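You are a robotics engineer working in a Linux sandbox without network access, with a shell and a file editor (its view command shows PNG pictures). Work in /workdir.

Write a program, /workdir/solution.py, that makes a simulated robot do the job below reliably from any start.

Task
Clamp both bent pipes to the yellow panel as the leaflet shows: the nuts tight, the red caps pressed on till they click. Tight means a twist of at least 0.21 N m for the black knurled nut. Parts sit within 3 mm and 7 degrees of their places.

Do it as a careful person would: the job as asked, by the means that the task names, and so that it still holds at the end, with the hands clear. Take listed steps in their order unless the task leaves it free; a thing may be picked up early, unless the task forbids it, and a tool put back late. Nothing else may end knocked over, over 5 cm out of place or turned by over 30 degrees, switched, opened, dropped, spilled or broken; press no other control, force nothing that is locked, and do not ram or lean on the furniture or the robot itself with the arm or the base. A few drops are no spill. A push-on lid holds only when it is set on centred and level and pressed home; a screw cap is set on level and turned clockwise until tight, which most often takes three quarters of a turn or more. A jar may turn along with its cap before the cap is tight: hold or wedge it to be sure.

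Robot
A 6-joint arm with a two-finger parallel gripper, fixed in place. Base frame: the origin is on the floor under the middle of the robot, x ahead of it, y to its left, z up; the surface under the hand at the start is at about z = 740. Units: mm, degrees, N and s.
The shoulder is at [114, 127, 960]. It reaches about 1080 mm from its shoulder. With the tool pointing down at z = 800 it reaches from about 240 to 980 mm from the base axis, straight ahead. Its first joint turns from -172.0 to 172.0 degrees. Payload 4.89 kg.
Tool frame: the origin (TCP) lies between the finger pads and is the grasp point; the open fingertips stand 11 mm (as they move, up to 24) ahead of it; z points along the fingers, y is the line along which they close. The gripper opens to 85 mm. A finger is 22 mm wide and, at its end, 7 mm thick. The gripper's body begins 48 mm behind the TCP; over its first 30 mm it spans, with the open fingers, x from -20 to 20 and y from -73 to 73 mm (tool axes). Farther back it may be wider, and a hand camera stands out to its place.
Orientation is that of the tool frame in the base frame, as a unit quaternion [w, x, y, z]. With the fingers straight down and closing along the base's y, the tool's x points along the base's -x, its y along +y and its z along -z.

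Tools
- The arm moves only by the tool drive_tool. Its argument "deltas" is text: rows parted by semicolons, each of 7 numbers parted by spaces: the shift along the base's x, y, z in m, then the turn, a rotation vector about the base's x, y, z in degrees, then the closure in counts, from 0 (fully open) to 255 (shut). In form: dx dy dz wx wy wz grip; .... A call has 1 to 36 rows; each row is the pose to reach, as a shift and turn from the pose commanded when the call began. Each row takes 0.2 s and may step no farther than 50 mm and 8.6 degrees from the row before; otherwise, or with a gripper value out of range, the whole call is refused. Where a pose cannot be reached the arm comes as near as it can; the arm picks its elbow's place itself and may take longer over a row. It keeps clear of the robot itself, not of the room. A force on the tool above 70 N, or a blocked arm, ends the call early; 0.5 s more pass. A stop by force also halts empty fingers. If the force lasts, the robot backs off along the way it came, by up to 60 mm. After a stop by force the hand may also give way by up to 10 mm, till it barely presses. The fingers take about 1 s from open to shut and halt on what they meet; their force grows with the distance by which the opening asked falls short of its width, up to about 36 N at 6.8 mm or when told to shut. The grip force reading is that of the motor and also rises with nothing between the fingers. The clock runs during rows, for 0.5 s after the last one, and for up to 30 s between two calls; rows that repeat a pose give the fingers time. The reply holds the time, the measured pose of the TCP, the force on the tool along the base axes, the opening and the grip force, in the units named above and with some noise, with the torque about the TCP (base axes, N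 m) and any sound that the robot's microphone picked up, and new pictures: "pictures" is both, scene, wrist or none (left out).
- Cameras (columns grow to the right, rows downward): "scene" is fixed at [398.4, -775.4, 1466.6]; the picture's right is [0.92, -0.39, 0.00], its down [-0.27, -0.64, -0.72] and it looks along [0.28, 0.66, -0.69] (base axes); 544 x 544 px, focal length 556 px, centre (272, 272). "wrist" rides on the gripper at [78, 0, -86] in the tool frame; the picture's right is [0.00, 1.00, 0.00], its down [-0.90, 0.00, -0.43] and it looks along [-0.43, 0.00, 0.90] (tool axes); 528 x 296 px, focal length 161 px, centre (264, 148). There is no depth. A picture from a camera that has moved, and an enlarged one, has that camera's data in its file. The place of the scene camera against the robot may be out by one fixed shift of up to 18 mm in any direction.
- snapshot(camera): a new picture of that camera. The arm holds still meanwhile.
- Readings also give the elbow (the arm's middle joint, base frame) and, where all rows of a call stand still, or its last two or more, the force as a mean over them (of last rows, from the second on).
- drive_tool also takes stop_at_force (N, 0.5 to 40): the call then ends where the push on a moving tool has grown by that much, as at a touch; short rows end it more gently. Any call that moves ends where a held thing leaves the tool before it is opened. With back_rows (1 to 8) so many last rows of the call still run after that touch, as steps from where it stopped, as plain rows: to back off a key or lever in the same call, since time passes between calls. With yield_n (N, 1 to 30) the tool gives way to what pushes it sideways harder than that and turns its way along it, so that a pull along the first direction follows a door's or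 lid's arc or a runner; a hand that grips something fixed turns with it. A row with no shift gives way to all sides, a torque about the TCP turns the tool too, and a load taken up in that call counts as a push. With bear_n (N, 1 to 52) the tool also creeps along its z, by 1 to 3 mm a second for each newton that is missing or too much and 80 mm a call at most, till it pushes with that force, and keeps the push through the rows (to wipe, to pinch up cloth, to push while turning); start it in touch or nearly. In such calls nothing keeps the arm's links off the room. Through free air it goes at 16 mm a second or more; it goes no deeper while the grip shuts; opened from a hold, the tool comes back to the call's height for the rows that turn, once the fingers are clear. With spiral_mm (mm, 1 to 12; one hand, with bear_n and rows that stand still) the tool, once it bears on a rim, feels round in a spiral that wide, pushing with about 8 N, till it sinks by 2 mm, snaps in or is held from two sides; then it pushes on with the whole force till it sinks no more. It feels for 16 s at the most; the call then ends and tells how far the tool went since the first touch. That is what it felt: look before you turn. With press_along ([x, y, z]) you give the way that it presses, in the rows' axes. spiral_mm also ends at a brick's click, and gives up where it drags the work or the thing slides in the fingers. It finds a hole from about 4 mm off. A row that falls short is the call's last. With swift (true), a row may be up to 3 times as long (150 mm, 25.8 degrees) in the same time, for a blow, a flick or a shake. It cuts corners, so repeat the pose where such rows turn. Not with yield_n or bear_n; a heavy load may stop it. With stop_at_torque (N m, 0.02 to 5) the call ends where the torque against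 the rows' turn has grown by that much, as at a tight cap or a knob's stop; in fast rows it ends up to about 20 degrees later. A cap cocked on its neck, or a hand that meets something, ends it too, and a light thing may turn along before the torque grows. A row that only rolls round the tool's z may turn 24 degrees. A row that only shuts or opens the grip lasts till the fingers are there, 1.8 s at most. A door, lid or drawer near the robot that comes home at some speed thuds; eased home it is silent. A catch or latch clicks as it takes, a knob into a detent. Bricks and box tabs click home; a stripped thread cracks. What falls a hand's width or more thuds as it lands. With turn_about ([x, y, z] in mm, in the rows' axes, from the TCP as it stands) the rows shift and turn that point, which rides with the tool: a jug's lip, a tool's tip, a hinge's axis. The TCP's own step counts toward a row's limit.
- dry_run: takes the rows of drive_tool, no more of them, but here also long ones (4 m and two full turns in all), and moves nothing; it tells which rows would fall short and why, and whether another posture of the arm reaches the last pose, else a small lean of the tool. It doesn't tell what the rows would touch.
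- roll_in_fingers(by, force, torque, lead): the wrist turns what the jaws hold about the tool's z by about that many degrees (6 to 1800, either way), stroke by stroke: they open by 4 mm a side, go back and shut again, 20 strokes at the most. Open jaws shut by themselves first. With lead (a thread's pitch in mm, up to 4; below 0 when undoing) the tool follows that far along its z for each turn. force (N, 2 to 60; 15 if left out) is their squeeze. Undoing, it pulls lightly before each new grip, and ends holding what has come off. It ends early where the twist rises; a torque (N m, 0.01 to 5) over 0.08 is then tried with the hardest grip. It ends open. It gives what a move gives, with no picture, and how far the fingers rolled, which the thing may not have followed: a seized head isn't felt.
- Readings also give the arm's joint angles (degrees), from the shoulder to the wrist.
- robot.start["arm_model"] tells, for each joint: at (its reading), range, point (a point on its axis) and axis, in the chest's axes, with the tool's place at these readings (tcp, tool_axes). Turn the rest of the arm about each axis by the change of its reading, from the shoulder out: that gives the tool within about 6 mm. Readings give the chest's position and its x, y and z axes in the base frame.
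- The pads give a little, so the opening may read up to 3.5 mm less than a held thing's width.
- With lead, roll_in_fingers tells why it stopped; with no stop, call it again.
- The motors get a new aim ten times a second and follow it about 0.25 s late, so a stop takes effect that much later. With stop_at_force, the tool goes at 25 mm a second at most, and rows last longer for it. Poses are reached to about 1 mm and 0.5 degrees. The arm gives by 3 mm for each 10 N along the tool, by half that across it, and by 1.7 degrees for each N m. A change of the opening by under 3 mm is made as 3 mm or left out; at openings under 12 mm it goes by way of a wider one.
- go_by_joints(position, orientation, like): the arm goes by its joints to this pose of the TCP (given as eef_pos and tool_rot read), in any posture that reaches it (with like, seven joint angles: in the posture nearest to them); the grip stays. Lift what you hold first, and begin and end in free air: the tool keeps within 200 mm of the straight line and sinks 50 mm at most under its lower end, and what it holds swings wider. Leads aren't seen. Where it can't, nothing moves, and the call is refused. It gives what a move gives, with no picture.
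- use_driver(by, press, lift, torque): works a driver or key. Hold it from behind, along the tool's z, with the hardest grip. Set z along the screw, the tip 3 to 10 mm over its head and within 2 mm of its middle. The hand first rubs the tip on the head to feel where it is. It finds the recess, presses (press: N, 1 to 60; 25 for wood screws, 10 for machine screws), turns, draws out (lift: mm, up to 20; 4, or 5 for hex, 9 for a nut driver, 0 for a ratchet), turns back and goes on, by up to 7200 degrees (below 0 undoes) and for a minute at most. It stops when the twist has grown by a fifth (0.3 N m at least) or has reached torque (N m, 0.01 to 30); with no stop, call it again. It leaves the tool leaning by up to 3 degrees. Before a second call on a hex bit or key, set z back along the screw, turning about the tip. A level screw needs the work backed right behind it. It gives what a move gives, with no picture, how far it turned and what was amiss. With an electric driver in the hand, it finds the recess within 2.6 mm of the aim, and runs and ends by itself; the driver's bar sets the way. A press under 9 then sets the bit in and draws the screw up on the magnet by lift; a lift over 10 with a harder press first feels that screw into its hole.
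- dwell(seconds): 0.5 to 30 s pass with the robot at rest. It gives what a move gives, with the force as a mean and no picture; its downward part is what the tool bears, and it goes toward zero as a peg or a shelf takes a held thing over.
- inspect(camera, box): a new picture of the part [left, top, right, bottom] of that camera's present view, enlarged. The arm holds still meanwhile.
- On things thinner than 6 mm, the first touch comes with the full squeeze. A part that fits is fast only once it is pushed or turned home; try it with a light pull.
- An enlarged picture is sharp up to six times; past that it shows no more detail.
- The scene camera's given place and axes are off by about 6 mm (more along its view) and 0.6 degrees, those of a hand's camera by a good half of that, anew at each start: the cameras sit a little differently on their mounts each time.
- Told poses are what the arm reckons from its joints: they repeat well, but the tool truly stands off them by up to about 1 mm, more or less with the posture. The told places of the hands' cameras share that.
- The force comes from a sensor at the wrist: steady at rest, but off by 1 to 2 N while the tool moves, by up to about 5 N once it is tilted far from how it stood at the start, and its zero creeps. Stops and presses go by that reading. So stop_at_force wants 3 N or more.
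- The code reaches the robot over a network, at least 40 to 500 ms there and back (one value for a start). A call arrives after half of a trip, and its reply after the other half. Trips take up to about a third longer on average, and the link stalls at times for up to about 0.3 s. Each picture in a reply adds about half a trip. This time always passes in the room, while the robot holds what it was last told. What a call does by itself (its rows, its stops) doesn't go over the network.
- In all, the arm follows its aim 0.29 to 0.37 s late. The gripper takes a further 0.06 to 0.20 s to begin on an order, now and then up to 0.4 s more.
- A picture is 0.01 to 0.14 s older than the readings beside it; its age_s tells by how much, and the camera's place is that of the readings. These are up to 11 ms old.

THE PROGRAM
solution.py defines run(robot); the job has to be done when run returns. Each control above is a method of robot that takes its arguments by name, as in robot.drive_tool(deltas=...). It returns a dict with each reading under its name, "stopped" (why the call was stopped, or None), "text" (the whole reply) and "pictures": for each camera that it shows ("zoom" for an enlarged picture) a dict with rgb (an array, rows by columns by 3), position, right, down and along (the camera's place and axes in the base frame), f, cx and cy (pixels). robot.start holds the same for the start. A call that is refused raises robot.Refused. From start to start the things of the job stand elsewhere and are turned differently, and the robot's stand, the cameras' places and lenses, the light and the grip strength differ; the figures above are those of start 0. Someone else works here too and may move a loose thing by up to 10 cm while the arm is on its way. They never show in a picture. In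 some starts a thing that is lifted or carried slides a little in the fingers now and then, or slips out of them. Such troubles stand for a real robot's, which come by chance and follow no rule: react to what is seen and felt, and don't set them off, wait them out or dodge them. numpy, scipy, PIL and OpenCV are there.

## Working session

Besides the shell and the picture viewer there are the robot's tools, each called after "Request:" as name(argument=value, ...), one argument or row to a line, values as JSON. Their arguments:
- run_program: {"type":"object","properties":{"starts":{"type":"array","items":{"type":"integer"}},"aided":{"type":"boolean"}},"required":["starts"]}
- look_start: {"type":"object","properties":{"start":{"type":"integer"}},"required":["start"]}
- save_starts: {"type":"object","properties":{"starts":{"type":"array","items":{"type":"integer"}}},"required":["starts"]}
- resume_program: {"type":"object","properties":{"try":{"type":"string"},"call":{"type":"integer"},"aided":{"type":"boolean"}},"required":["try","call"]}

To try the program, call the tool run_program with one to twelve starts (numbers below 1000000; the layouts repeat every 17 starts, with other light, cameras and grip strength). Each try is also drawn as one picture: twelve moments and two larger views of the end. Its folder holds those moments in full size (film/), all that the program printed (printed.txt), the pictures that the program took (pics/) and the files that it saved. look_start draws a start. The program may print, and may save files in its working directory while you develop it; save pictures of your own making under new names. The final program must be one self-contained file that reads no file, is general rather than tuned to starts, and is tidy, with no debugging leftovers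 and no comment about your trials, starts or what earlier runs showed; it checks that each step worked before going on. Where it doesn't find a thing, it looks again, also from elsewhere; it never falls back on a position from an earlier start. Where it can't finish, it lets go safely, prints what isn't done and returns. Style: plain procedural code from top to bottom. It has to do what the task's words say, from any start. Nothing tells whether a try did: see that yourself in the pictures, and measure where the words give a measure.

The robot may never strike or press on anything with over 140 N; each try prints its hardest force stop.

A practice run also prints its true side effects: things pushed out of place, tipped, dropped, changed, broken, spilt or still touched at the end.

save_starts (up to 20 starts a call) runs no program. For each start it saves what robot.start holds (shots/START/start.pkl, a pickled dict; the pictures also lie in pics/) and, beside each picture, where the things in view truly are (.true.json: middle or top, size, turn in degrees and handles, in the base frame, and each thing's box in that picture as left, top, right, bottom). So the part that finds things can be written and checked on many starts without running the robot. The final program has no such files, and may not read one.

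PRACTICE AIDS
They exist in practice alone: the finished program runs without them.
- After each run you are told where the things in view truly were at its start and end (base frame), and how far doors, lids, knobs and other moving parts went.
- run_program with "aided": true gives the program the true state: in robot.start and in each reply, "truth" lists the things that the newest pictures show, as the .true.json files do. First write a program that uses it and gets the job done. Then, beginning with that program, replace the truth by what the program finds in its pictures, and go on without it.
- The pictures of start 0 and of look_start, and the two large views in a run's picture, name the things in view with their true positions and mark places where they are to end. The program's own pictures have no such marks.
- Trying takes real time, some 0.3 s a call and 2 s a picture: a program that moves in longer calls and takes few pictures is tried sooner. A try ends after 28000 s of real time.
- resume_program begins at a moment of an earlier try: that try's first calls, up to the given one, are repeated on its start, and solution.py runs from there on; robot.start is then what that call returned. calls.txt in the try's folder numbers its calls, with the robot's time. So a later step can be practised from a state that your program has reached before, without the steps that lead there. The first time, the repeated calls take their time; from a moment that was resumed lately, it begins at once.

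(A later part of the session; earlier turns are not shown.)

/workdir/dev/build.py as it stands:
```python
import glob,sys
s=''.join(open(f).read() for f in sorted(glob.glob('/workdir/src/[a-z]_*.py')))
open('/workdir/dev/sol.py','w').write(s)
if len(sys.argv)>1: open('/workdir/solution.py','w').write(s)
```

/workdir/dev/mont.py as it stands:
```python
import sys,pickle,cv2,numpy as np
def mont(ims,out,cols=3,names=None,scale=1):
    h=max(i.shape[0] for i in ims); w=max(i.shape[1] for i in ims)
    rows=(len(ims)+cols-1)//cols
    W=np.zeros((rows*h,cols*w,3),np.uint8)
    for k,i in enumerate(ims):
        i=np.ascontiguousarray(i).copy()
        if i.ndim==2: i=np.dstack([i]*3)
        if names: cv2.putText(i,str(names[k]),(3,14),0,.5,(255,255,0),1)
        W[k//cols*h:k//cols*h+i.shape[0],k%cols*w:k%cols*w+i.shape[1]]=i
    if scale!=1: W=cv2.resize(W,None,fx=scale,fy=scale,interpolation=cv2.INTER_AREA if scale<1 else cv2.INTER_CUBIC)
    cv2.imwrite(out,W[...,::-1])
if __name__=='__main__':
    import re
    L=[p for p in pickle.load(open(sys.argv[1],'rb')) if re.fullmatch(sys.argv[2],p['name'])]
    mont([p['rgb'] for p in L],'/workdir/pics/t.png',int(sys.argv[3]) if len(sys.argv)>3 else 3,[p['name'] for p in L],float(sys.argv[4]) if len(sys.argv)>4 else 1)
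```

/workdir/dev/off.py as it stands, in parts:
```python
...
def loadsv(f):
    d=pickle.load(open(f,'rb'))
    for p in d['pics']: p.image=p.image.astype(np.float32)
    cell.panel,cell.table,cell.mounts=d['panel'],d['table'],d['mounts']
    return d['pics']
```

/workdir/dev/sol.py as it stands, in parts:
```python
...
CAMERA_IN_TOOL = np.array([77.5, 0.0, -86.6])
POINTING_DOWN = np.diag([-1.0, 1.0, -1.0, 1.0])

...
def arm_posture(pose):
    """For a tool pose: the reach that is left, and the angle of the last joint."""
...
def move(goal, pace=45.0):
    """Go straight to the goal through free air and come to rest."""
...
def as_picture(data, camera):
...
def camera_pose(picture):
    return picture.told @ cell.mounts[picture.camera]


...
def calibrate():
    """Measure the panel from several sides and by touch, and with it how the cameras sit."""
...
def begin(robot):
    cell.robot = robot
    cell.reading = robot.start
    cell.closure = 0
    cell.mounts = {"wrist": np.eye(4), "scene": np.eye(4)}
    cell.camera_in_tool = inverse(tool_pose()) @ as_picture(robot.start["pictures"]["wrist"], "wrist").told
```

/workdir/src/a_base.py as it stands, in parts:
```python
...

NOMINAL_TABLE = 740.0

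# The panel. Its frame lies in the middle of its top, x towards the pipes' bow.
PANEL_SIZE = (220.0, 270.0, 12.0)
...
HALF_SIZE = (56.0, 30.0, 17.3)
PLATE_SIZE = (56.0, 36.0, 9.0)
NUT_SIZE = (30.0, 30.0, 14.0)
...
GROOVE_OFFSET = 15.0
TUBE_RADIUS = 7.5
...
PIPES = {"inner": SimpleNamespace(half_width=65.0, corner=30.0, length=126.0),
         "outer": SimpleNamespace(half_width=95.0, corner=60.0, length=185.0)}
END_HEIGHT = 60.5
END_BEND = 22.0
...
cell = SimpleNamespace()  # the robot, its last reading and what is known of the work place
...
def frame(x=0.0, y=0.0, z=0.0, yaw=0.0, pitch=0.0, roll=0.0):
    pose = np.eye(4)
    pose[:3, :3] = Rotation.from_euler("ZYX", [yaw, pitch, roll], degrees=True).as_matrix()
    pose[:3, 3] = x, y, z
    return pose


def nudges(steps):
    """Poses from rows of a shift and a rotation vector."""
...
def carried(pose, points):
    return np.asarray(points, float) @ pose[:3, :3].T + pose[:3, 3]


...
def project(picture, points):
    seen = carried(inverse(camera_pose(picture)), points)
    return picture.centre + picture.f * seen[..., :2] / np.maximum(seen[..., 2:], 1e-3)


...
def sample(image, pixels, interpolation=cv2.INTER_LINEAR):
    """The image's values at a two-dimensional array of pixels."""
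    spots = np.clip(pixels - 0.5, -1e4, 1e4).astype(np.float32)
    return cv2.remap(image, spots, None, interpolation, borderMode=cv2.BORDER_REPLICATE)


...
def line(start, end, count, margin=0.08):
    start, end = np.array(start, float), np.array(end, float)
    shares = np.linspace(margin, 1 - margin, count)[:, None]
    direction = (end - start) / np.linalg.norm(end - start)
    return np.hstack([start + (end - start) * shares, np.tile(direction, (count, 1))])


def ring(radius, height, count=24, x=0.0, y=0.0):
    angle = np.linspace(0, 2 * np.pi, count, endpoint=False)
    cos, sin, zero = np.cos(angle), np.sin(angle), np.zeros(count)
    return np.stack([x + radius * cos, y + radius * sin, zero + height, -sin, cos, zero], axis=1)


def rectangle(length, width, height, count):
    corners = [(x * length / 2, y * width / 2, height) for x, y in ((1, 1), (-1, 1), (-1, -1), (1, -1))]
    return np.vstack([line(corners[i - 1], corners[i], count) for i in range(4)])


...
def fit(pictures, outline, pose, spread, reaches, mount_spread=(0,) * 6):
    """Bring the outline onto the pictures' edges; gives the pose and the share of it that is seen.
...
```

View /workdir/start0/pics/000_scene.png

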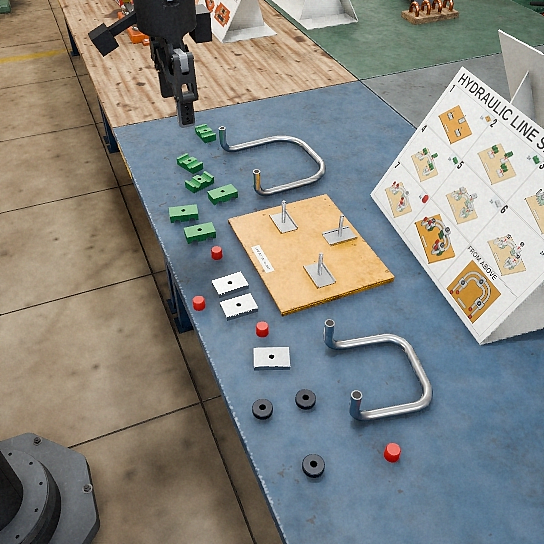

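```bash
cd /workdir && cat dev/a7.py dev/a8.py dev/t5.py dev/t4.py dev/t3.py; ls runs | head -40; python3 -c "
import sys; sys.path.insert(0,'dev')
from off import *
P=loadsv('dev/sv/0.pkl')
mont([np.clip(p.image,0,255).astype(np.uint8) for p in P[:6]],'pics/t.png',2)
for p in P: print(p.image.shape,p.f,camera_pose(p)[:3,3])
"
```

```text
from fit import *
from top import top
np.set_printoptions(precision=1,suppress=True,linewidth=200)
ims=[]
for s in range(17):
    d=pickle.load(open(f'../shots/{s}/start.pkl','rb'))
    p=d['pictures']['scene']; p['name']='s'
    im=cv2.GaussianBlur(p['rgb'].astype(np.float32),(0,0),1); R,G,B=im.transpose(2,0,1)
    m=((R-B)/(R+B+10)>.2)&(G>.6*R)&(R>110)
    m=cv2.morphologyEx(m.astype(np.uint8),cv2.MORPH_OPEN,np.ones((3,3)))
    cs,_=cv2.findContours(m,cv2.RETR_EXTERNAL,cv2.CHAIN_APPROX_NONE)
    best=[]
    for cn in cs:
        if len(cn)<100: continue
        X=back(p,cn[:,0]+.5,750)[:,:2].astype(np.float32)
        (x,y),(a,b),ang=cv2.minAreaRect(X)
        if a>b: a,b,ang=b,a,ang+90
        best.append((abs(a-225)+abs(b-275),x,y,a,b,(ang+90)%180-90))
    e,x,y,a,b,ang=min(best)
    pan=lambda q,c:place(rect(220,270,0,40),q['x'],q['y'],q['z'],q['a'])
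    q=fit(dict(x=x,y=y,z=750,a=ang),['x','y','z','a'],[(p,pan)],(12,8,6,4),verbose=False)
    print(s,np.array([e,x,y,a,b,ang]),np.array([q[k] for k in 'xyza']),np.median(im[m==0].reshape(-1,3),0), d['eef_pos'])
    ims.append(top(p,740,x-330,x+300,y-680,y+680,2.6))
mont(ims,'/workdir/pics/t.png',4,list(range(17)))
from fit import *
import off
np.set_printoptions(precision=1,suppress=True,linewidth=200)
V=[]
for s,cs in [(15,[(1162-1088,773-544),(1333-1088,669-544),(1262-1088,530-544),None]),(13,[(103,864-544),(221,745-544),(155,626-544),(0,729-544)]),(9,[(158,233),(297,146),(246,5),(85,104)]),(3,[(1417-1088,208),(1577-1088,297),None,(1474-1088,88)])]:
    ps=off.loadsv(f'sv/{s}.pkl'); z=ps[-1]
    pose,sup=off.fit([z],off.panel_outline,off.cell.panel,(0,)*6,(30,20,12,8,4,2),(12,12,12,.6,.6,.6))
    p=off.loadpic(f'../shots/{s}/pics/000_scene.png','scene'); T=off.camera_pose(p)
    d=dict(rgb=np.clip(p.image,0,255).astype(np.uint8),position=T[:3,3],right=T[:3,0],down=T[:3,1],along=T[:3,2],f=p.f,cx=272,cy=272,name=str(s))
    a,b=back(d,cs[0],742),back(d,cs[1],742); print(s,sup,off.cell.mounts['scene'][:3,3],a,b,np.linalg.norm(a-b),(a+b)/2-off.cell.panel[:3,3])
    def board(q,c):
        up=q['H']*np.array([np.cos(np.radians(q['s'])),0,np.sin(np.radians(q['s']))]); w=np.array([0,q['W']/2,0])
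        return place(np.vstack([seg(-w,w,30),seg(w,w+up,30),seg(w+up,up-w,30),seg(up-w,-w,30)]),q['x'],q['y'],742,q['a'])
    q=dict(x=(a+b)[0]/2,y=(a+b)[1]/2,a=np.degrees(np.arctan2(-(a-b)[0],(a-b)[1])),W=np.linalg.norm(a-b),H=330,s=55)
    def r(x):
        o=[]
        for k,sg in ((2,-1),(3,1)):
            if cs[k]: o+=list(proj(d,np.array([q['x'],q['y'],742])+Rz(q['a'])@np.array([x[0]*np.cos(np.radians(x[1])),sg*q['W']/2,x[0]*np.sin(np.radians(x[1]))]))-cs[k])
        return o
    q['H'],q['s']=least_squares(r,[330,55]).x
    q=fit(q,list(q),[(d,board)],(8,5,3))
    V.append((d,lambda q0,c,q=q:board(q,c)))
draw({},V,cols=4,scale=.7)
from off import *
d=pickle.load(open('h.pkl','rb')); P=d['pics']; cell.mounts=d['mounts']
ims=[]
for n,w,tipz in [('plate',36,1.2),('cap',19.4,6),('nut',30,3),('upperW',30,9)]:
    p=P[n+'_w']
    part=p.tool@POINTING_DOWN@frame(0,0,-tipz-tip_length(w))
    pts=[]
    if n=='plate':
        for z in (0,3,6,9): pts+=[(-28,y,z) for y in (-18,-15.5,15.5,18)]
        pts+=[(28,18,9),(28,-18,9),(0,0,9)]
    if n=='cap': pts=[*ring(10,0)[:,:3],*ring(8.7,17)[:,:3]]
    if n=='nut': pts=[*ring(15,0)[:,:3],*ring(14,14)[:,:3],*ring(4.9,14,12)[:,:3]]
    if n=='upperW': pts=[(x,y,z) for x in(-28,28) for y in (-15,15) for z in (0,17.3)]
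    f=3; q=SimpleNamespace(**vars(p)); q.image=cv2.resize(p.image,None,fx=f,fy=f,interpolation=cv2.INTER_CUBIC); q.f*=f; q.centre=q.centre*f
    q.image=255*(np.clip(q.image,0,255)/255)**.6
    ims.append(overlay(q,pts=carried(part,pts))[:,450:1130])
mont(ims,'../pics/t.png',4,scale=.75)
from off import *
d=pickle.load(open('h2.pkl','rb')); P=d['pics']
ims=[overlay(p) if n.endswith('w') else cv2.resize(overlay(p)[90:-90],(528,354))[30:-28] for n,p in P.items()]
mont(ims,'../pics/t.png',5,list(P),scale=.8)
from off import *
ims=[]
for s,i in ((6,4),(14,4),(2,4),(10,5),(12,4),(5,5),(13,4),(7,5),(1,4),(15,5)):
    p=loadsv(f'sv/{s}.pkl')[i]
    R,G,B=cv2.GaussianBlur(p.image,(0,0),1).transpose(2,0,1)
    b=(B-R)/(B+R+8)
    ims+=[overlay(p),np.clip((b+.1)/.5*255,0,255).astype(np.uint8)]
mont(ims,'../pics/t.png',4,scale=.8)
001_start0
003_start0
004_start0
005_start0
006_start0
006_start2
006_start6
007_start0
007_start1
007_start2
007_start3
007_start4
007_start5
007_start6
007_start7
007_start8
008_start10
008_start11
008_start12
008_start13
008_start14
008_start15
008_start16
008_start9
009_start0
010_start0
(296, 528, 3) 304.3 [ 756.22  -75.52 1074.97]
(296, 528, 3) 304.3 [ 757.72  324.88 1075.27]
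(296, 528, 3) 304.3 [ 576.86  325.12 1074.81]
(296, 528, 3) 304.3 [ 576.03  -75.12 1074.88]
(296, 528, 3) 304.3 [ 573.83 -475.02 1074.68]
(296, 528, 3) 304.3 [ 713.64 -450.7  1075.07]
(544, 544, 3) 1552.2 [ 398.4 -775.4 1466.6]
```

View /workdir/pics/t.png

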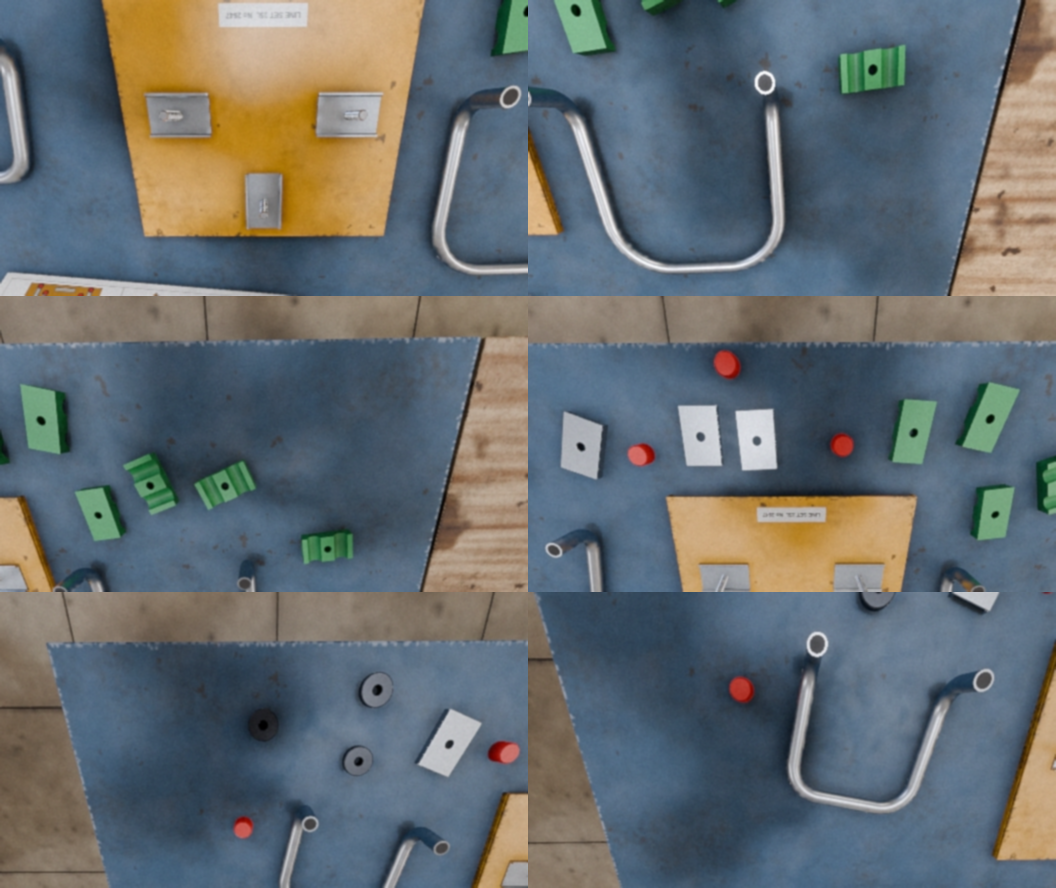

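```bash
cd /workdir && sed -i 's/PLATE_SIZE = (56.0, 36.0, 9.0)/PLATE_SIZE = (56.0, 36.0, 10.0)/' src/a_base.py && cat > dev/t6.py <<'E'
from off import *
ims=[]
for s in (2,6,10,14):
    P=loadsv(f'sv/{s}.pkl')[:6]
    x0,y0=cell.panel[:2,3]
    gx,gy=np.meshgrid(np.arange(x0+330,x0-300,-2.),np.arange(y0+660,y0-660,-2.),indexing='ij')
    G=np.stack([gx,gy,gx*0+cell.table+12],-1)
    best=np.full(gx.shape,1e9); out=np.zeros(gx.shape+(3,),np.float32)
    for p in P:
        px=project(p,G); ok=np.all((px>2)&(px<np.array(p.image.shape[1::-1])-2),-1)
        d=np.linalg.norm(G-camera_pose(p)[:3,3],axis=-1); m=ok&(d<best); best[m]=d[m]; out[m]=sample(p.image,px)[m]
    R,Gr,B=np.log(out+8).transpose(2,0,1)
    w=R-B; g=Gr-(R+B)/2; v=best<1e8
    w0,g0=np.median(w[v]),np.median(g[v]); print(s,w0,g0)
    ims+=[out.astype(np.uint8),np.clip((w-w0+.2)*255,0,255).astype(np.uint8),np.clip((g-g0+.5)*255,0,255).astype(np.uint8)]
mont(ims,'../pics/t.png',3)
E
python3 dev/build.py; cd dev; python3 t6.py
```

```text
2 -0.39206505 0.03198695
6 -0.25293756 0.0074806213
10 -0.14136767 0.027095795
14 -0.25944042 0.028961897
```

View /workdir/pics/t.png

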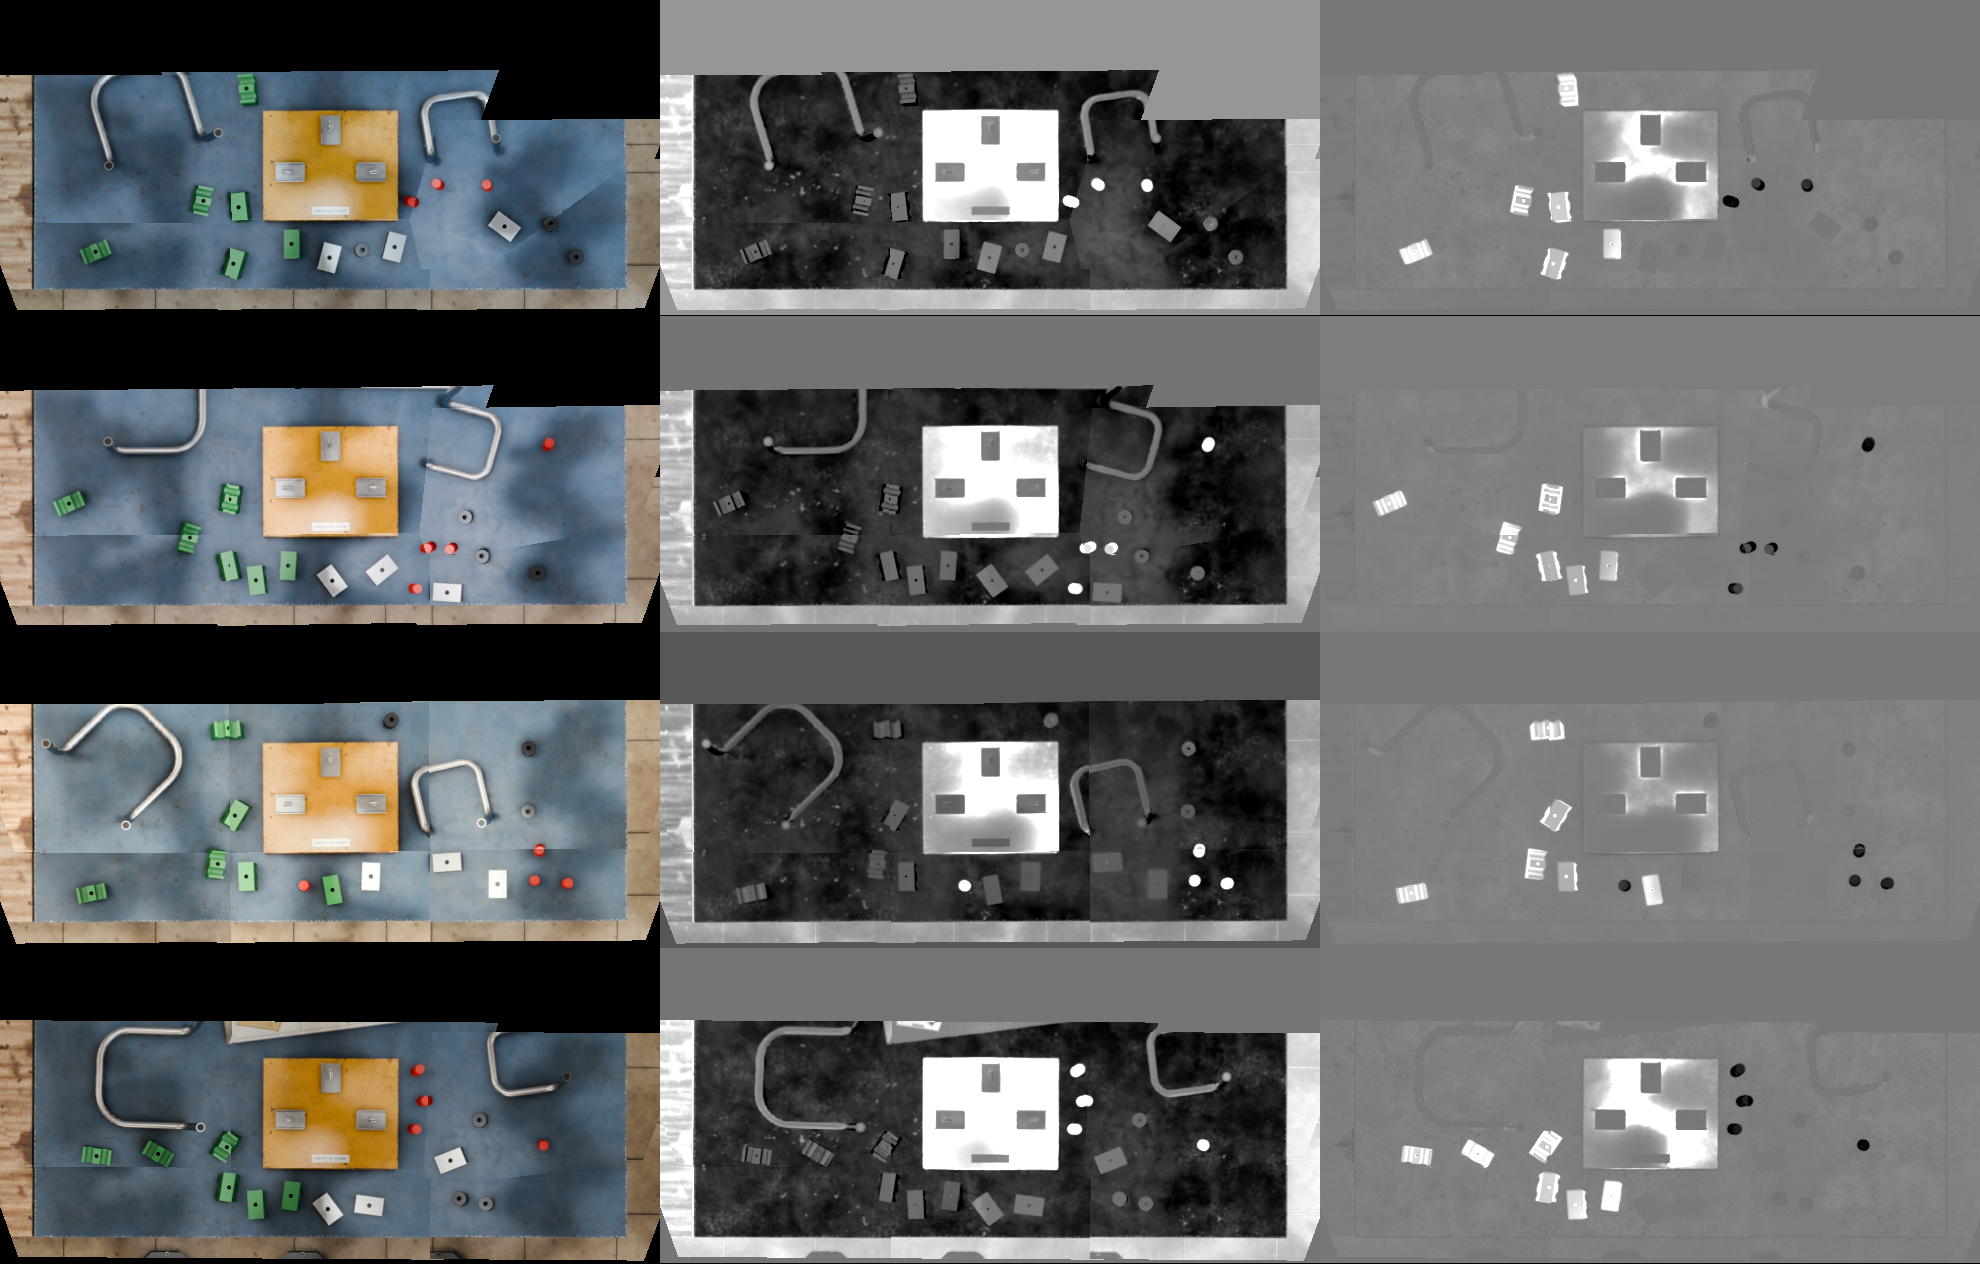

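```bash
cd /workdir && cat > src/c_find.py <<'E'


# ---------------------------------------------------------------- outlines of the things

def block_sides(size, eye):
    """The foot and the corners of those sides of a block that face the eye."""
    length, width, height = size
    edges = [np.zeros((0, 6))]
    for outward, half in [((length / 2, 0, 0), (0, width / 2, 0)), ((0, width / 2, 0), (length / 2, 0, 0))]:
        for middle in (np.array(outward), -np.array(outward)):
            if (eye - middle) @ middle > 0.15 * np.linalg.norm(eye) * np.linalg.norm(middle):
                edges.append(line(middle - half, middle + half, 8))
                edges += [line(foot, foot + (0, 0, height), 3, 0.25) for foot in (middle - half, middle + half)]
    return np.vstack(edges)


def round_sides(radius, foot, shoulder, eye):
    """The near half of a cylinder's foot, and its two flanks."""
    facing = eye[:2] / (np.linalg.norm(eye[:2]) + 1e-9)
    if np.linalg.norm(eye[:2]) < 0.2 * eye[2]:
        return np.zeros((0, 6))
    rim = ring(radius, foot)
    flank = radius * np.array([-facing[1], facing[0]])
    return np.vstack([rim[rim[:, :2] @ facing > 0.3 * radius]]
                     + [line((*side, foot), (*side, shoulder), 4, 0.15) for side in (flank, -flank)])


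def groove_edges():
    _, width, height = HALF_SIZE
    return np.vstack([line((x, -width / 2, height), (x, width / 2, height), 6)
                      for side in (-1, 1) for x in side * (GROOVE_OFFSET + np.array([-TUBE_RADIUS, TUBE_RADIUS]))])


def lower_outline(eye):
    length, width, height = HALF_SIZE
    top = rectangle(length, width, height, 12)
    on_land = np.abs(np.abs(top[:, 0]) - GROOVE_OFFSET) > TUBE_RADIUS + 1
    return np.vstack([top[on_land], groove_edges(), ring(4.35, height, 16), block_sides(HALF_SIZE, eye)])


def upper_outline(eye):
    sides = block_sides(HALF_SIZE, eye)
    on_land = (np.abs(np.abs(sides[:, 0]) - GROOVE_OFFSET) > TUBE_RADIUS + 1)
    return np.vstack([rectangle(*HALF_SIZE, 12), ring(4.35, HALF_SIZE[2], 16), sides[on_land]])


def plate_outline(eye):
    return np.vstack([rectangle(*PLATE_SIZE, 12), ring(4.5, PLATE_SIZE[2], 24)])


def nut_outline(eye):
    return np.vstack([ring(14.6, 13.5, 32), ring(4.9, NUT_SIZE[2], 24), round_sides(15.0, 3.5, 12.8, eye)])


def cap_outline(eye):
    return np.vstack([ring(9.2, 16.6), round_sides(9.9, 0.0, 16.0, eye)])


def pipe_ends(kind):
    """The middles of a pipe's two mouths, in its own frame."""
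    pipe = PIPES[kind]
    return np.array([(-pipe.length, side * pipe.half_width, END_HEIGHT) for side in (1, -1)])


def pipe_runs(kind):
    """The level part of a pipe's axis as three outlines: one leg, the bow, the other leg."""
    pipe = PIPES[kind]
    corner = ring(pipe.corner, 0.0, 48, -pipe.corner, pipe.half_width - pipe.corner)[1:12]
    leg = np.vstack([corner[5:], line((-pipe.corner, pipe.half_width, 0), (END_BEND - pipe.length, pipe.half_width, 0), 12)])
    bow = np.vstack([corner[:5], line((0, 0, 0), (0, pipe.half_width - pipe.corner, 0), 5)])
    mirror = np.array([1, -1, 1, 1, -1, 1])
    return [leg, np.vstack([bow, bow * mirror]), leg * mirror]


def tube_outline(kind, eye):
    axis = np.vstack(pipe_runs(kind))
    sideways = np.cross(axis[:, 3:], eye - axis[:, :3])
    sideways *= TUBE_RADIUS / np.linalg.norm(sideways, axis=1, keepdims=True)
    return np.vstack([np.hstack([axis[:, :3] + side * sideways, axis[:, 3:]]) for side in (1, -1)])


def mouth_outline(eye):
    return np.vstack([ring(TUBE_RADIUS, 0.0), ring(5.8, 0.0)])


OUTLINES = {"lower": lower_outline, "upper": upper_outline, "plate": plate_outline,
            "nut": nut_outline, "cap": cap_outline}


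def edge_strength(picture, edges, poses):
    """For each pose, how well edges of the picture lie along the outline (0 to 1)."""
    points = np.einsum("pij,ej->pei", poses[:, :3, :3], edges[:, :3]) + poses[:, None, :3, 3]
    pixels = project(picture, points)
    along = project(picture, points + 0.1 * np.einsum("pij,ej->pei", poses[:, :3, :3], edges[:, 3:])) - pixels
    along *= max(1.5, picture.f / 250) / (np.linalg.norm(along, axis=2, keepdims=True) + 1e-9)
    step = lambda way: np.linalg.norm(np.log((sample(picture.image, pixels + way) + 10)
                                             / (sample(picture.image, pixels - way) + 10)), axis=2)
    contrast = np.maximum(step(along[..., ::-1] * [1, -1]) - step(along), 0)
    return (contrast / (contrast + 0.2)).mean(1)


def grid_of(*ranges):
    return np.stack(np.meshgrid(*ranges, indexing="ij"), axis=-1).reshape(-1, len(ranges)).astype(float)


def settle(picture, kind, guess, shift, turns):
    """Search round a guess for a part that stands level, then fit it; gives pose and support."""
    shifts = np.arange(-shift, shift + 0.1, 1.5)
    poses = guess @ nudges(grid_of(shifts, shifts, [0], [0], [0], turns if kind not in ("nut", "cap") else [0]))
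    best = poses[edge_strength(picture, OUTLINES[kind](np.array([0, 0, 1e3])), poses).argmax()]
    return fit([picture], OUTLINES[kind], best, (3, 3, 0, 0, 0, 0 if kind in ("nut", "cap") else 5), (2.5, 1.5, 1, 0.7))


# ---------------------------------------------------------------- finding things on the table

def table_points(step, height):
    """A grid over the table, in the base frame."""
    xs, ys = (np.arange(low, high, step) for low, high in TABLE_EXTENT)
    points = carried(cell.panel, grid_of(xs, ys, [0])).reshape(len(xs), len(ys), 3)
    points[..., 2] = height
    return points


def tints(colours):
    """Brightness, warmth (red against blue) and greenness, all as logarithms."""
    red, green, blue = np.moveaxis(np.log(colours + 8), -1, 0)
    return (red + green + blue) / 3, red - blue, green - (red + blue) / 2


def top_view(picture, points):
    """The picture's tints at a grid of points, and which of these it shows."""
    pixels = project(picture, points)
    shown = np.all((pixels > 2) & (pixels < np.array(picture.image.shape[1::-1]) - 2), axis=-1)
    return (*tints(sample(picture.image, pixels)), shown)


def disc(radius):
    return cv2.getStructuringElement(cv2.MORPH_ELLIPSE, (2 * radius + 1,) * 2)


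def peaks(values, least, radius):
    return (values > least) & (values >= cv2.dilate(values, disc(radius)))


def part_spots(picture):
    """Places that may hold a part: dark holes, and red patches."""
    points = table_points(1.0, cell.table + 14)
    brightness, warmth, greenness, shown = top_view(picture, points)
    brightness = cv2.GaussianBlur(brightness, (0, 0), 1.0)
    darkest_round = cv2.erode(brightness, disc(8) - np.pad(disc(6), 2))
    holes = peaks(darkest_round - brightness, 0.08, 8)
    redness = cv2.GaussianBlur(np.clip(-greenness, 0, 0.2) * (warmth > 0.4), (0, 0), 5)
    return points[holes & shown], points[peaks(redness, 0.1, 9) & shown]


def parts_in(picture):
    """The small parts that lie on the table in this picture."""
    holes, red_patches = part_spots(picture)
    found = []
    for spot, has_hole in [(spot, True) for spot in holes] + [(spot, False) for spot in red_patches]:
        guess = frame(spot[0], spot[1], cell.table)
        face = project(picture, carried(guess, ring(7.0, 14.0)[None, :, :3]))
        _, warmth, greenness = (np.median(tint) for tint in tints(sample(picture.image, face)))
        kinds = ["cap"] if not has_hole else ["upper"] if greenness > 0.12 else ["plate", "nut"]
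        for kind in kinds:
            pose, support = settle(picture, kind, guess, 4.5, np.arange(0, 180, 5))
            found.append(SimpleNamespace(kind=kind, pose=pose, support=support, warmth=warmth, greenness=greenness))
    return found
E
python3 - <<'E'
import re
s=open('/workdir/src/a_base.py').read()
s=s.replace("NOMINAL_TABLE = 740.0\n","NOMINAL_TABLE = 740.0\nTABLE_EXTENT = ((-250.0, 380.0), (-610.0, 610.0))  # the part that is searched, from the panel's middle\n")
open('/workdir/src/a_base.py','w').write(s)
E
cat > dev/t7.py <<'E'
from off import *
import time
for s in (0,2,6,10,14):
    P=loadsv(f'sv/{s}.pkl')[:6]; t=time.time(); A=[]
    for i,p in enumerate(P):
        for f in parts_in(p):
            E=OUTLINES[f.kind](np.array([0,0,1e3]))
            A.append((f.kind,round(f.support,2),round(float(edge_strength(p,E,f.pose[None])[0]),2),i,*np.round(f.pose[:2,3]-cell.panel[:2,3],1).tolist(),round(float(f.warmth),2),round(float(f.greenness),2)))
    print(s,time.time()-t,len(A))
    if s in (10,):
        for a in sorted(A,key=lambda a:(a[0],-a[1])):
            if a[1]>.35: print(a)
E
python3 dev/build.py; cd dev; python3 t7.py
```

```text
0 6.635252952575684 196
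2 8.662489414215088 270
6 6.854023694992065 206
10 6.7546491622924805 202
('cap', np.float64(0.93), 0.73, 4, -105.7, -417.1, 1.08, -0.32)
('cap', np.float64(0.92), 0.74, 3, -176.1, 53.2, 0.9, -0.29)
('cap', np.float64(0.79), 0.67, 4, -165.6, -409.2, 1.12, -0.33)
('cap', np.float64(0.76), 0.53, 5, -106.1, -418.5, 0.57, -0.2)
('cap', np.float64(0.74), 0.73, 4, -171.0, -474.7, 1.22, -0.35)
('nut', np.float64(0.73), 0.74, 5, 98.3, -396.3, 0.07, -0.01)
('nut', np.float64(0.64), 0.78, 0, 154.3, -121.6, 0.04, -0.02)
('nut', np.float64(0.63), 0.76, 5, 152.1, -120.8, 0.1, -0.02)
('nut', np.float64(0.61), 0.63, 5, -28.6, -395.4, 0.0, 0.01)
('nut', np.float64(0.58), 0.76, 4, -27.5, -393.6, 0.01, -0.01)
('nut', np.float64(0.5), 0.22, 4, -69.0, -140.5, 0.46, 0.05)
('nut', np.float64(0.49), 0.32, 3, -25.7, 162.2, -0.13, 0.08)
('nut', np.float64(0.43), 0.42, 0, 145.1, -116.9, -0.2, 0.02)
('nut', np.float64(0.42), 0.28, 1, 124.9, 596.9, 0.6, 0.01)
('nut', np.float64(0.41), 0.33, 1, 92.5, 516.9, -0.19, 0.01)
('nut', np.float64(0.41), 0.35, 4, -110.7, -422.0, 0.79, -0.3)
('nut', np.float64(0.39), 0.28, 1, 103.1, 319.3, -0.1, 0.03)
('nut', np.float64(0.38), 0.2, 2, -40.9, 141.4, 0.55, 0.05)
('nut', np.float64(0.38), 0.31, 3, -65.3, 185.9, -0.14, 0.08)
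('nut', np.float64(0.37), 0.26, 1, 144.5, 358.6, -0.1, 0.02)
('nut', np.float64(0.37), 0.38, 4, -51.9, -149.0, 0.1, 0.0)
('nut', np.float64(0.36), 0.2, 2, -35.5, 122.9, 0.31, 0.02)
('nut', np.float64(0.36), 0.41, 4, -174.0, -470.7, 0.74, -0.32)
('nut', np.float64(0.36), 0.24, 5, 46.2, -140.3, 0.41, 0.03)
('plate', np.float64(1.0), 0.76, 4, -173.1, -334.0, 0.02, 0.02)
('plate', np.float64(0.89), 0.81, 4, -129.1, -232.2, 0.03, 0.02)
('plate', np.float64(0.88), 0.8, 3, -157.7, -81.0, 0.0, 0.0)
('plate', np.float64(0.82), 0.83, 3, -126.8, -232.0, 0.03, 0.02)
('plate', np.float64(0.56), 0.26, 2, -36.7, 138.3, 0.55, 0.05)
('plate', np.float64(0.54), 0.27, 4, -65.7, -137.2, 0.46, 0.05)
('plate', np.float64(0.49), 0.27, 3, -98.5, -32.3, 0.7, 0.09)
('plate', np.float64(0.47), 0.22, 2, -100.4, 597.3, 0.49, 0.02)
('plate', np.float64(0.44), 0.27, 1, 23.9, 137.4, 0.57, 0.05)
('plate', np.float64(0.43), 0.35, 0, -20.7, 163.0, -0.12, 0.02)
('plate', np.float64(0.43), 0.21, 1, -38.5, 163.3, -0.12, 0.03)
('plate', np.float64(0.42), 0.39, 3, -24.2, 163.5, -0.13, 0.08)
('plate', np.float64(0.4), 0.25, 1, 128.3, 599.4, 0.6, 0.01)
('plate', np.float64(0.4), 0.48, 5, 154.5, -115.5, 0.1, -0.02)
('plate', np.float64(0.39), 0.27, 1, 107.5, 322.3, -0.1, 0.03)
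('plate', np.float64(0.39), 0.29, 4, -27.5, -104.4, 0.4, 0.04)
('plate', np.float64(0.38), 0.29, 1, 90.4, 520.6, -0.19, 0.01)
('plate', np.float64(0.38), 0.35, 5, -28.1, -394.8, 0.0, 0.01)
('plate', np.float64(0.38), 0.25, 5, 42.8, -137.3, 0.41, 0.03)
('plate', np.float64(0.36), 0.21, 0, -73.3, -196.0, -0.15, 0.02)
('plate', np.float64(0.36), 0.28, 3, -63.4, 188.6, -0.14, 0.08)
('upper', np.float64(0.88), 0.82, 1, -33.6, 188.5, 0.01, 0.24)
('upper', np.float64(0.85), 0.81, 2, -33.4, 189.6, 0.01, 0.27)
('upper', np.float64(0.84), 0.78, 2, -192.1, 476.9, 0.05, 0.39)
('upper', np.float64(0.84), 0.76, 2, -156.2, 166.2, 0.01, 0.24)
('upper', np.float64(0.83), 0.81, 0, -35.8, 188.3, 0.03, 0.24)
('upper', np.float64(0.8), 0.79, 3, -158.5, 165.9, 0.03, 0.22)
('upper', np.float64(0.8), 0.77, 3, -35.9, 189.5, 0.03, 0.26)
('upper', np.float64(0.75), 0.85, 3, -185.1, -4.0, 0.02, 0.45)
('upper', np.float64(0.73), 0.68, 0, 133.5, 206.2, 0.03, 0.29)
('upper', np.float64(0.72), 0.7, 1, 135.9, 206.2, 0.0, 0.3)
('upper', np.float64(0.68), 0.61, 3, -136.3, 228.0, 0.04, 0.21)
('upper', np.float64(0.66), 0.64, 2, -134.0, 228.1, 0.01, 0.25)
('upper', np.float64(0.5), 0.33, 1, 123.9, 214.0, -0.17, 0.29)
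('upper', np.float64(0.38), 0.37, 2, -135.4, 241.0, -0.14, 0.35)
14 7.414852142333984 216
```

```bash
cd /workdir && cat >> src/c_find.py <<'E'


def look_down_on(x, y, back):
    """A picture of the table round this place, taken from about so far before it."""
    target = np.array([x, y, cell.table])
    eye = target + (-back, 0, 340)
    while True:
        lean = Rotation.align_vectors([target - eye], [(0.14, 0, -1)])[0].as_rotvec(degrees=True)
        pose = nudges([*eye, *lean]) @ POINTING_DOWN @ frame(*-CAMERA_IN_TOOL)
        if arm_posture(pose)[0] > 20:
            break
        eye[:2] *= 0.98
    move(pose)
    return as_picture(cell.robot.inspect(camera="wrist", box=ABOVE_FINGERS)["pictures"]["zoom"], "wrist")


def survey_pictures(offset=0.0):
    places = [(-112, 0, 48), (-112, 400, 48), (122, 400, 132), (122, 0, 132), (122, -400, 132), (-112, -400, 48)]
    return [look_down_on(*carried(cell.panel, (x + offset, y + offset, 0))[:2], back) for x, y, back in places]
E
python3 - <<'E'
s=open('/workdir/src/a_base.py').read()
s=s.replace("POINTING_DOWN = np","ABOVE_FINGERS = [114, 2, 414, 170]  # the part of the hand camera's picture that the fingers leave free\nPOINTING_DOWN = np")
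open('/workdir/src/a_base.py','w').write(s)
E
python3 dev/build.py; cat > solution.py <<'E'
import sys,time,pickle; sys.path.insert(0,'/workdir/dev')
from sol import *
np.set_printoptions(precision=2,suppress=True,linewidth=200)
def run(robot):
    begin(robot)
    calibrate()
    pics=survey_pictures()
    for p in pics: p.image=p.image.astype(np.float16)
    pickle.dump(dict(pics=pics,panel=cell.panel,table=cell.table,mounts=cell.mounts),open('sv.pkl','wb'))
E
```

```text
(no output)
```

Request:
run_program(
  starts=[17,18,19,20,21,22,23,24,25],
)

```text
start 17: the program ran to its end; ended at 43 s after 29 calls; force stops 0; side effects: none; picture: runs/011_start17/film.png
truly, at the start (base frame, mm): 
truly, at the end (base frame, mm): 
touch 752.1619968765356 vision 751.4322559193839
0.9975 [768.11 -78.42 752.16] 0.07460746251653932 [-0.71 -1.39 -1.32] [-0.12  0.38  0.18]

start 18: the program ran to its end; ended at 48 s after 29 calls; force stops 0; side effects: none; picture: runs/011_start18/film.png
truly, at the start (base frame, mm): 
truly, at the end (base frame, mm): 
touch 752.2582462105263 vision 755.0832384944996
0.9942129629629629 [ 667.34 -177.39  752.26] 0.0026772035311624404 [-2.34 -3.73  4.5 ] [ 0.2  -0.22  0.07]

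start 19: the program ran to its end; ended at 43 s after 29 calls; force stops 0; side effects: none; picture: runs/011_start19/film.png
truly, at the start (base frame, mm): 
truly, at the end (base frame, mm): 
touch 752.4472588378418 vision 753.2277631730485
0.9915764139590855 [ 818.24 -128.03  752.45] 0.11053482822397691 [-1.58  1.27  0.47] [ 0.01 -0.1  -0.24]

start 20: the program ran to its end; ended at 49 s after 29 calls; force stops 0; side effects: none; picture: runs/011_start20/film.png
truly, at the start (base frame, mm): 
truly, at the end (base frame, mm): 
touch 751.6401543590933 vision 755.0047934158289
0.9952038369304557 [767.54 -76.96 751.64] 0.12774611650876752 [0.91 1.11 6.46] [-0.04  0.08 -0.11]

start 21: the program ran to its end; ended at 46 s after 29 calls; force stops 0; side effects: none; picture: runs/011_start21/film.png
truly, at the start (base frame, mm): 
truly, at the end (base frame, mm): 
touch 752.3582462105262 vision 753.3437891091995
0.9922580645161291 [718.6  -78.05 752.36] -0.02371204065671319 [ 1.93 -2.63  3.52] [ 0.28 -0.48  0.3 ]

start 22: the program ran to its end; ended at 43 s after 29 calls; force stops 0; side effects: none; picture: runs/011_start22/film.png
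truly, at the start (base frame, mm): 
truly, at the end (base frame, mm): 
touch 752.6619968765356 vision 754.2629118438995
0.9975093399750934 [ 768.3  -177.52  752.66] 0.0454812863199208 [ 0.79 -0.65  0.64] [0.32 0.23 0.25]

start 23: the program ran to its end; ended at 44 s after 29 calls; force stops 0; side effects: none; picture: runs/011_start23/film.png
truly, at the start (base frame, mm): 
truly, at the end (base frame, mm): 
touch 752.2508771997323 vision 754.6727810547497
0.9952324195470799 [767.77 -77.54 752.25] 0.04496673707621352 [-0.02 -0.49  4.24] [-0.04  0.16  0.01]

start 24: the program ran to its end; ended at 46 s after 29 calls; force stops 0; side effects: none; picture: runs/011_start24/film.png
truly, at the start (base frame, mm): 
truly, at the end (base frame, mm): 
touch 752.233226152298 vision 761.5440184868352
0.9949811794228356 [717.9  -77.12 752.23] -0.0468318296280156 [ 1.41  0.36 11.54] [-0.02  0.14 -0.17]

start 25: the program ran to its end; ended at 53 s after 29 calls; force stops 0; side effects: none; picture: runs/011_start25/film.png
truly, at the start (base frame, mm): 
truly, at the end (base frame, mm): 
touch 753.4472588378418 vision 757.8102179226947
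0.9950186799501868 [ 768.09 -127.6   753.45] 0.05091878727456238 [-1.02 -1.63  5.56] [-0.11  0.16  0.55]
```

Request:
run_program(
  starts=[26,27,28,29,30,31,32,33],
)

```text
start 26: the program ran to its end; ended at 42 s after 29 calls; force stops 0; side effects: none; picture: runs/012_start26/film.png
truly, at the start (base frame, mm): 
truly, at the end (base frame, mm): 
touch 752.4436845603927 vision 747.7275563540234
0.9953271028037384 [718.41 -77.88 752.44] 0.03293241905185279 [-1.41 -2.63 -2.44] [ 0.14 -0.18 -0.43]

start 27: the program ran to its end; ended at 54 s after 29 calls; force stops 0; side effects: none; picture: runs/012_start27/film.png
truly, at the start (base frame, mm): 
truly, at the end (base frame, mm): 
touch 752.0436845603928 vision 756.2317820794515
0.9939759036144579 [717.84  22.2  752.04] 0.08843949886260369 [-1.05  1.58  3.9 ] [-0.34  0.01  0.06]

start 28: the program ran to its end; ended at 46 s after 30 calls; force stops 0; side effects: none; picture: runs/012_start28/film.png
truly, at the start (base frame, mm): 
truly, at the end (base frame, mm): 
touch 752.4436845603927 vision 754.4769579664637
0.9937185929648241 [ 819.54 -128.84  752.44] -0.06478741163862231 [-0.65  0.82  0.72] [ 0.38  0.03 -0.1 ]

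start 29: the program ran to its end; ended at 50 s after 29 calls; force stops 0; side effects: none; picture: runs/012_start29/film.png
truly, at the start (base frame, mm): 
truly, at the end (base frame, mm): 
touch 752.8436845603927 vision 758.4519005809367
0.9951923076923077 [868.02 -76.66 752.84] 0.02871694903775505 [0.05 1.89 4.28] [ 0.18 -0.13 -0.09]

start 30: the program ran to its end; ended at 43 s after 29 calls; force stops 0; side effects: none; picture: runs/012_start30/film.png
truly, at the start (base frame, mm): 
truly, at the end (base frame, mm): 
touch 752.4582462105262 vision 749.5185996463902
0.995079950799508 [ 817.58 -228.13  752.46] 0.03800532602535983 [ 0.01  3.39 -1.44] [0.02 0.03 0.28]

start 31: the program ran to its end; ended at 49 s after 29 calls; force stops 0; side effects: none; picture: runs/012_start31/film.png
truly, at the start (base frame, mm): 
truly, at the end (base frame, mm): 
touch 752.6436845603928 vision 754.5077572612186
0.9952324195470799 [ 667.29 -178.44  752.64] 0.06724449551974616 [-1.8  -0.44  2.22] [-0.24 -0.07  0.24]

start 32: the program ran to its end; ended at 44 s after 29 calls; force stops 0; side effects: none; picture: runs/012_start32/film.png
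truly, at the start (base frame, mm): 
truly, at the end (base frame, mm): 
touch 752.233226152298 vision 752.4838127501006
0.9940898345153665 [ 718.21 -177.79  752.23] 0.12040956960718438 [-4.65 -1.21 -0.18] [-0.03  0.39 -0.34]

start 33: the program ran to its end; ended at 42 s after 29 calls; force stops 0; side effects: none; picture: runs/012_start33/film.png
truly, at the start (base frame, mm): 
truly, at the end (base frame, mm): 
touch 752.165791661198 vision 751.6002027973282
0.993849938499385 [817.39 -78.12 752.17] 0.02211878994873902 [-0.66  3.42  0.15] [-0.07 -0.16 -0.13]
```

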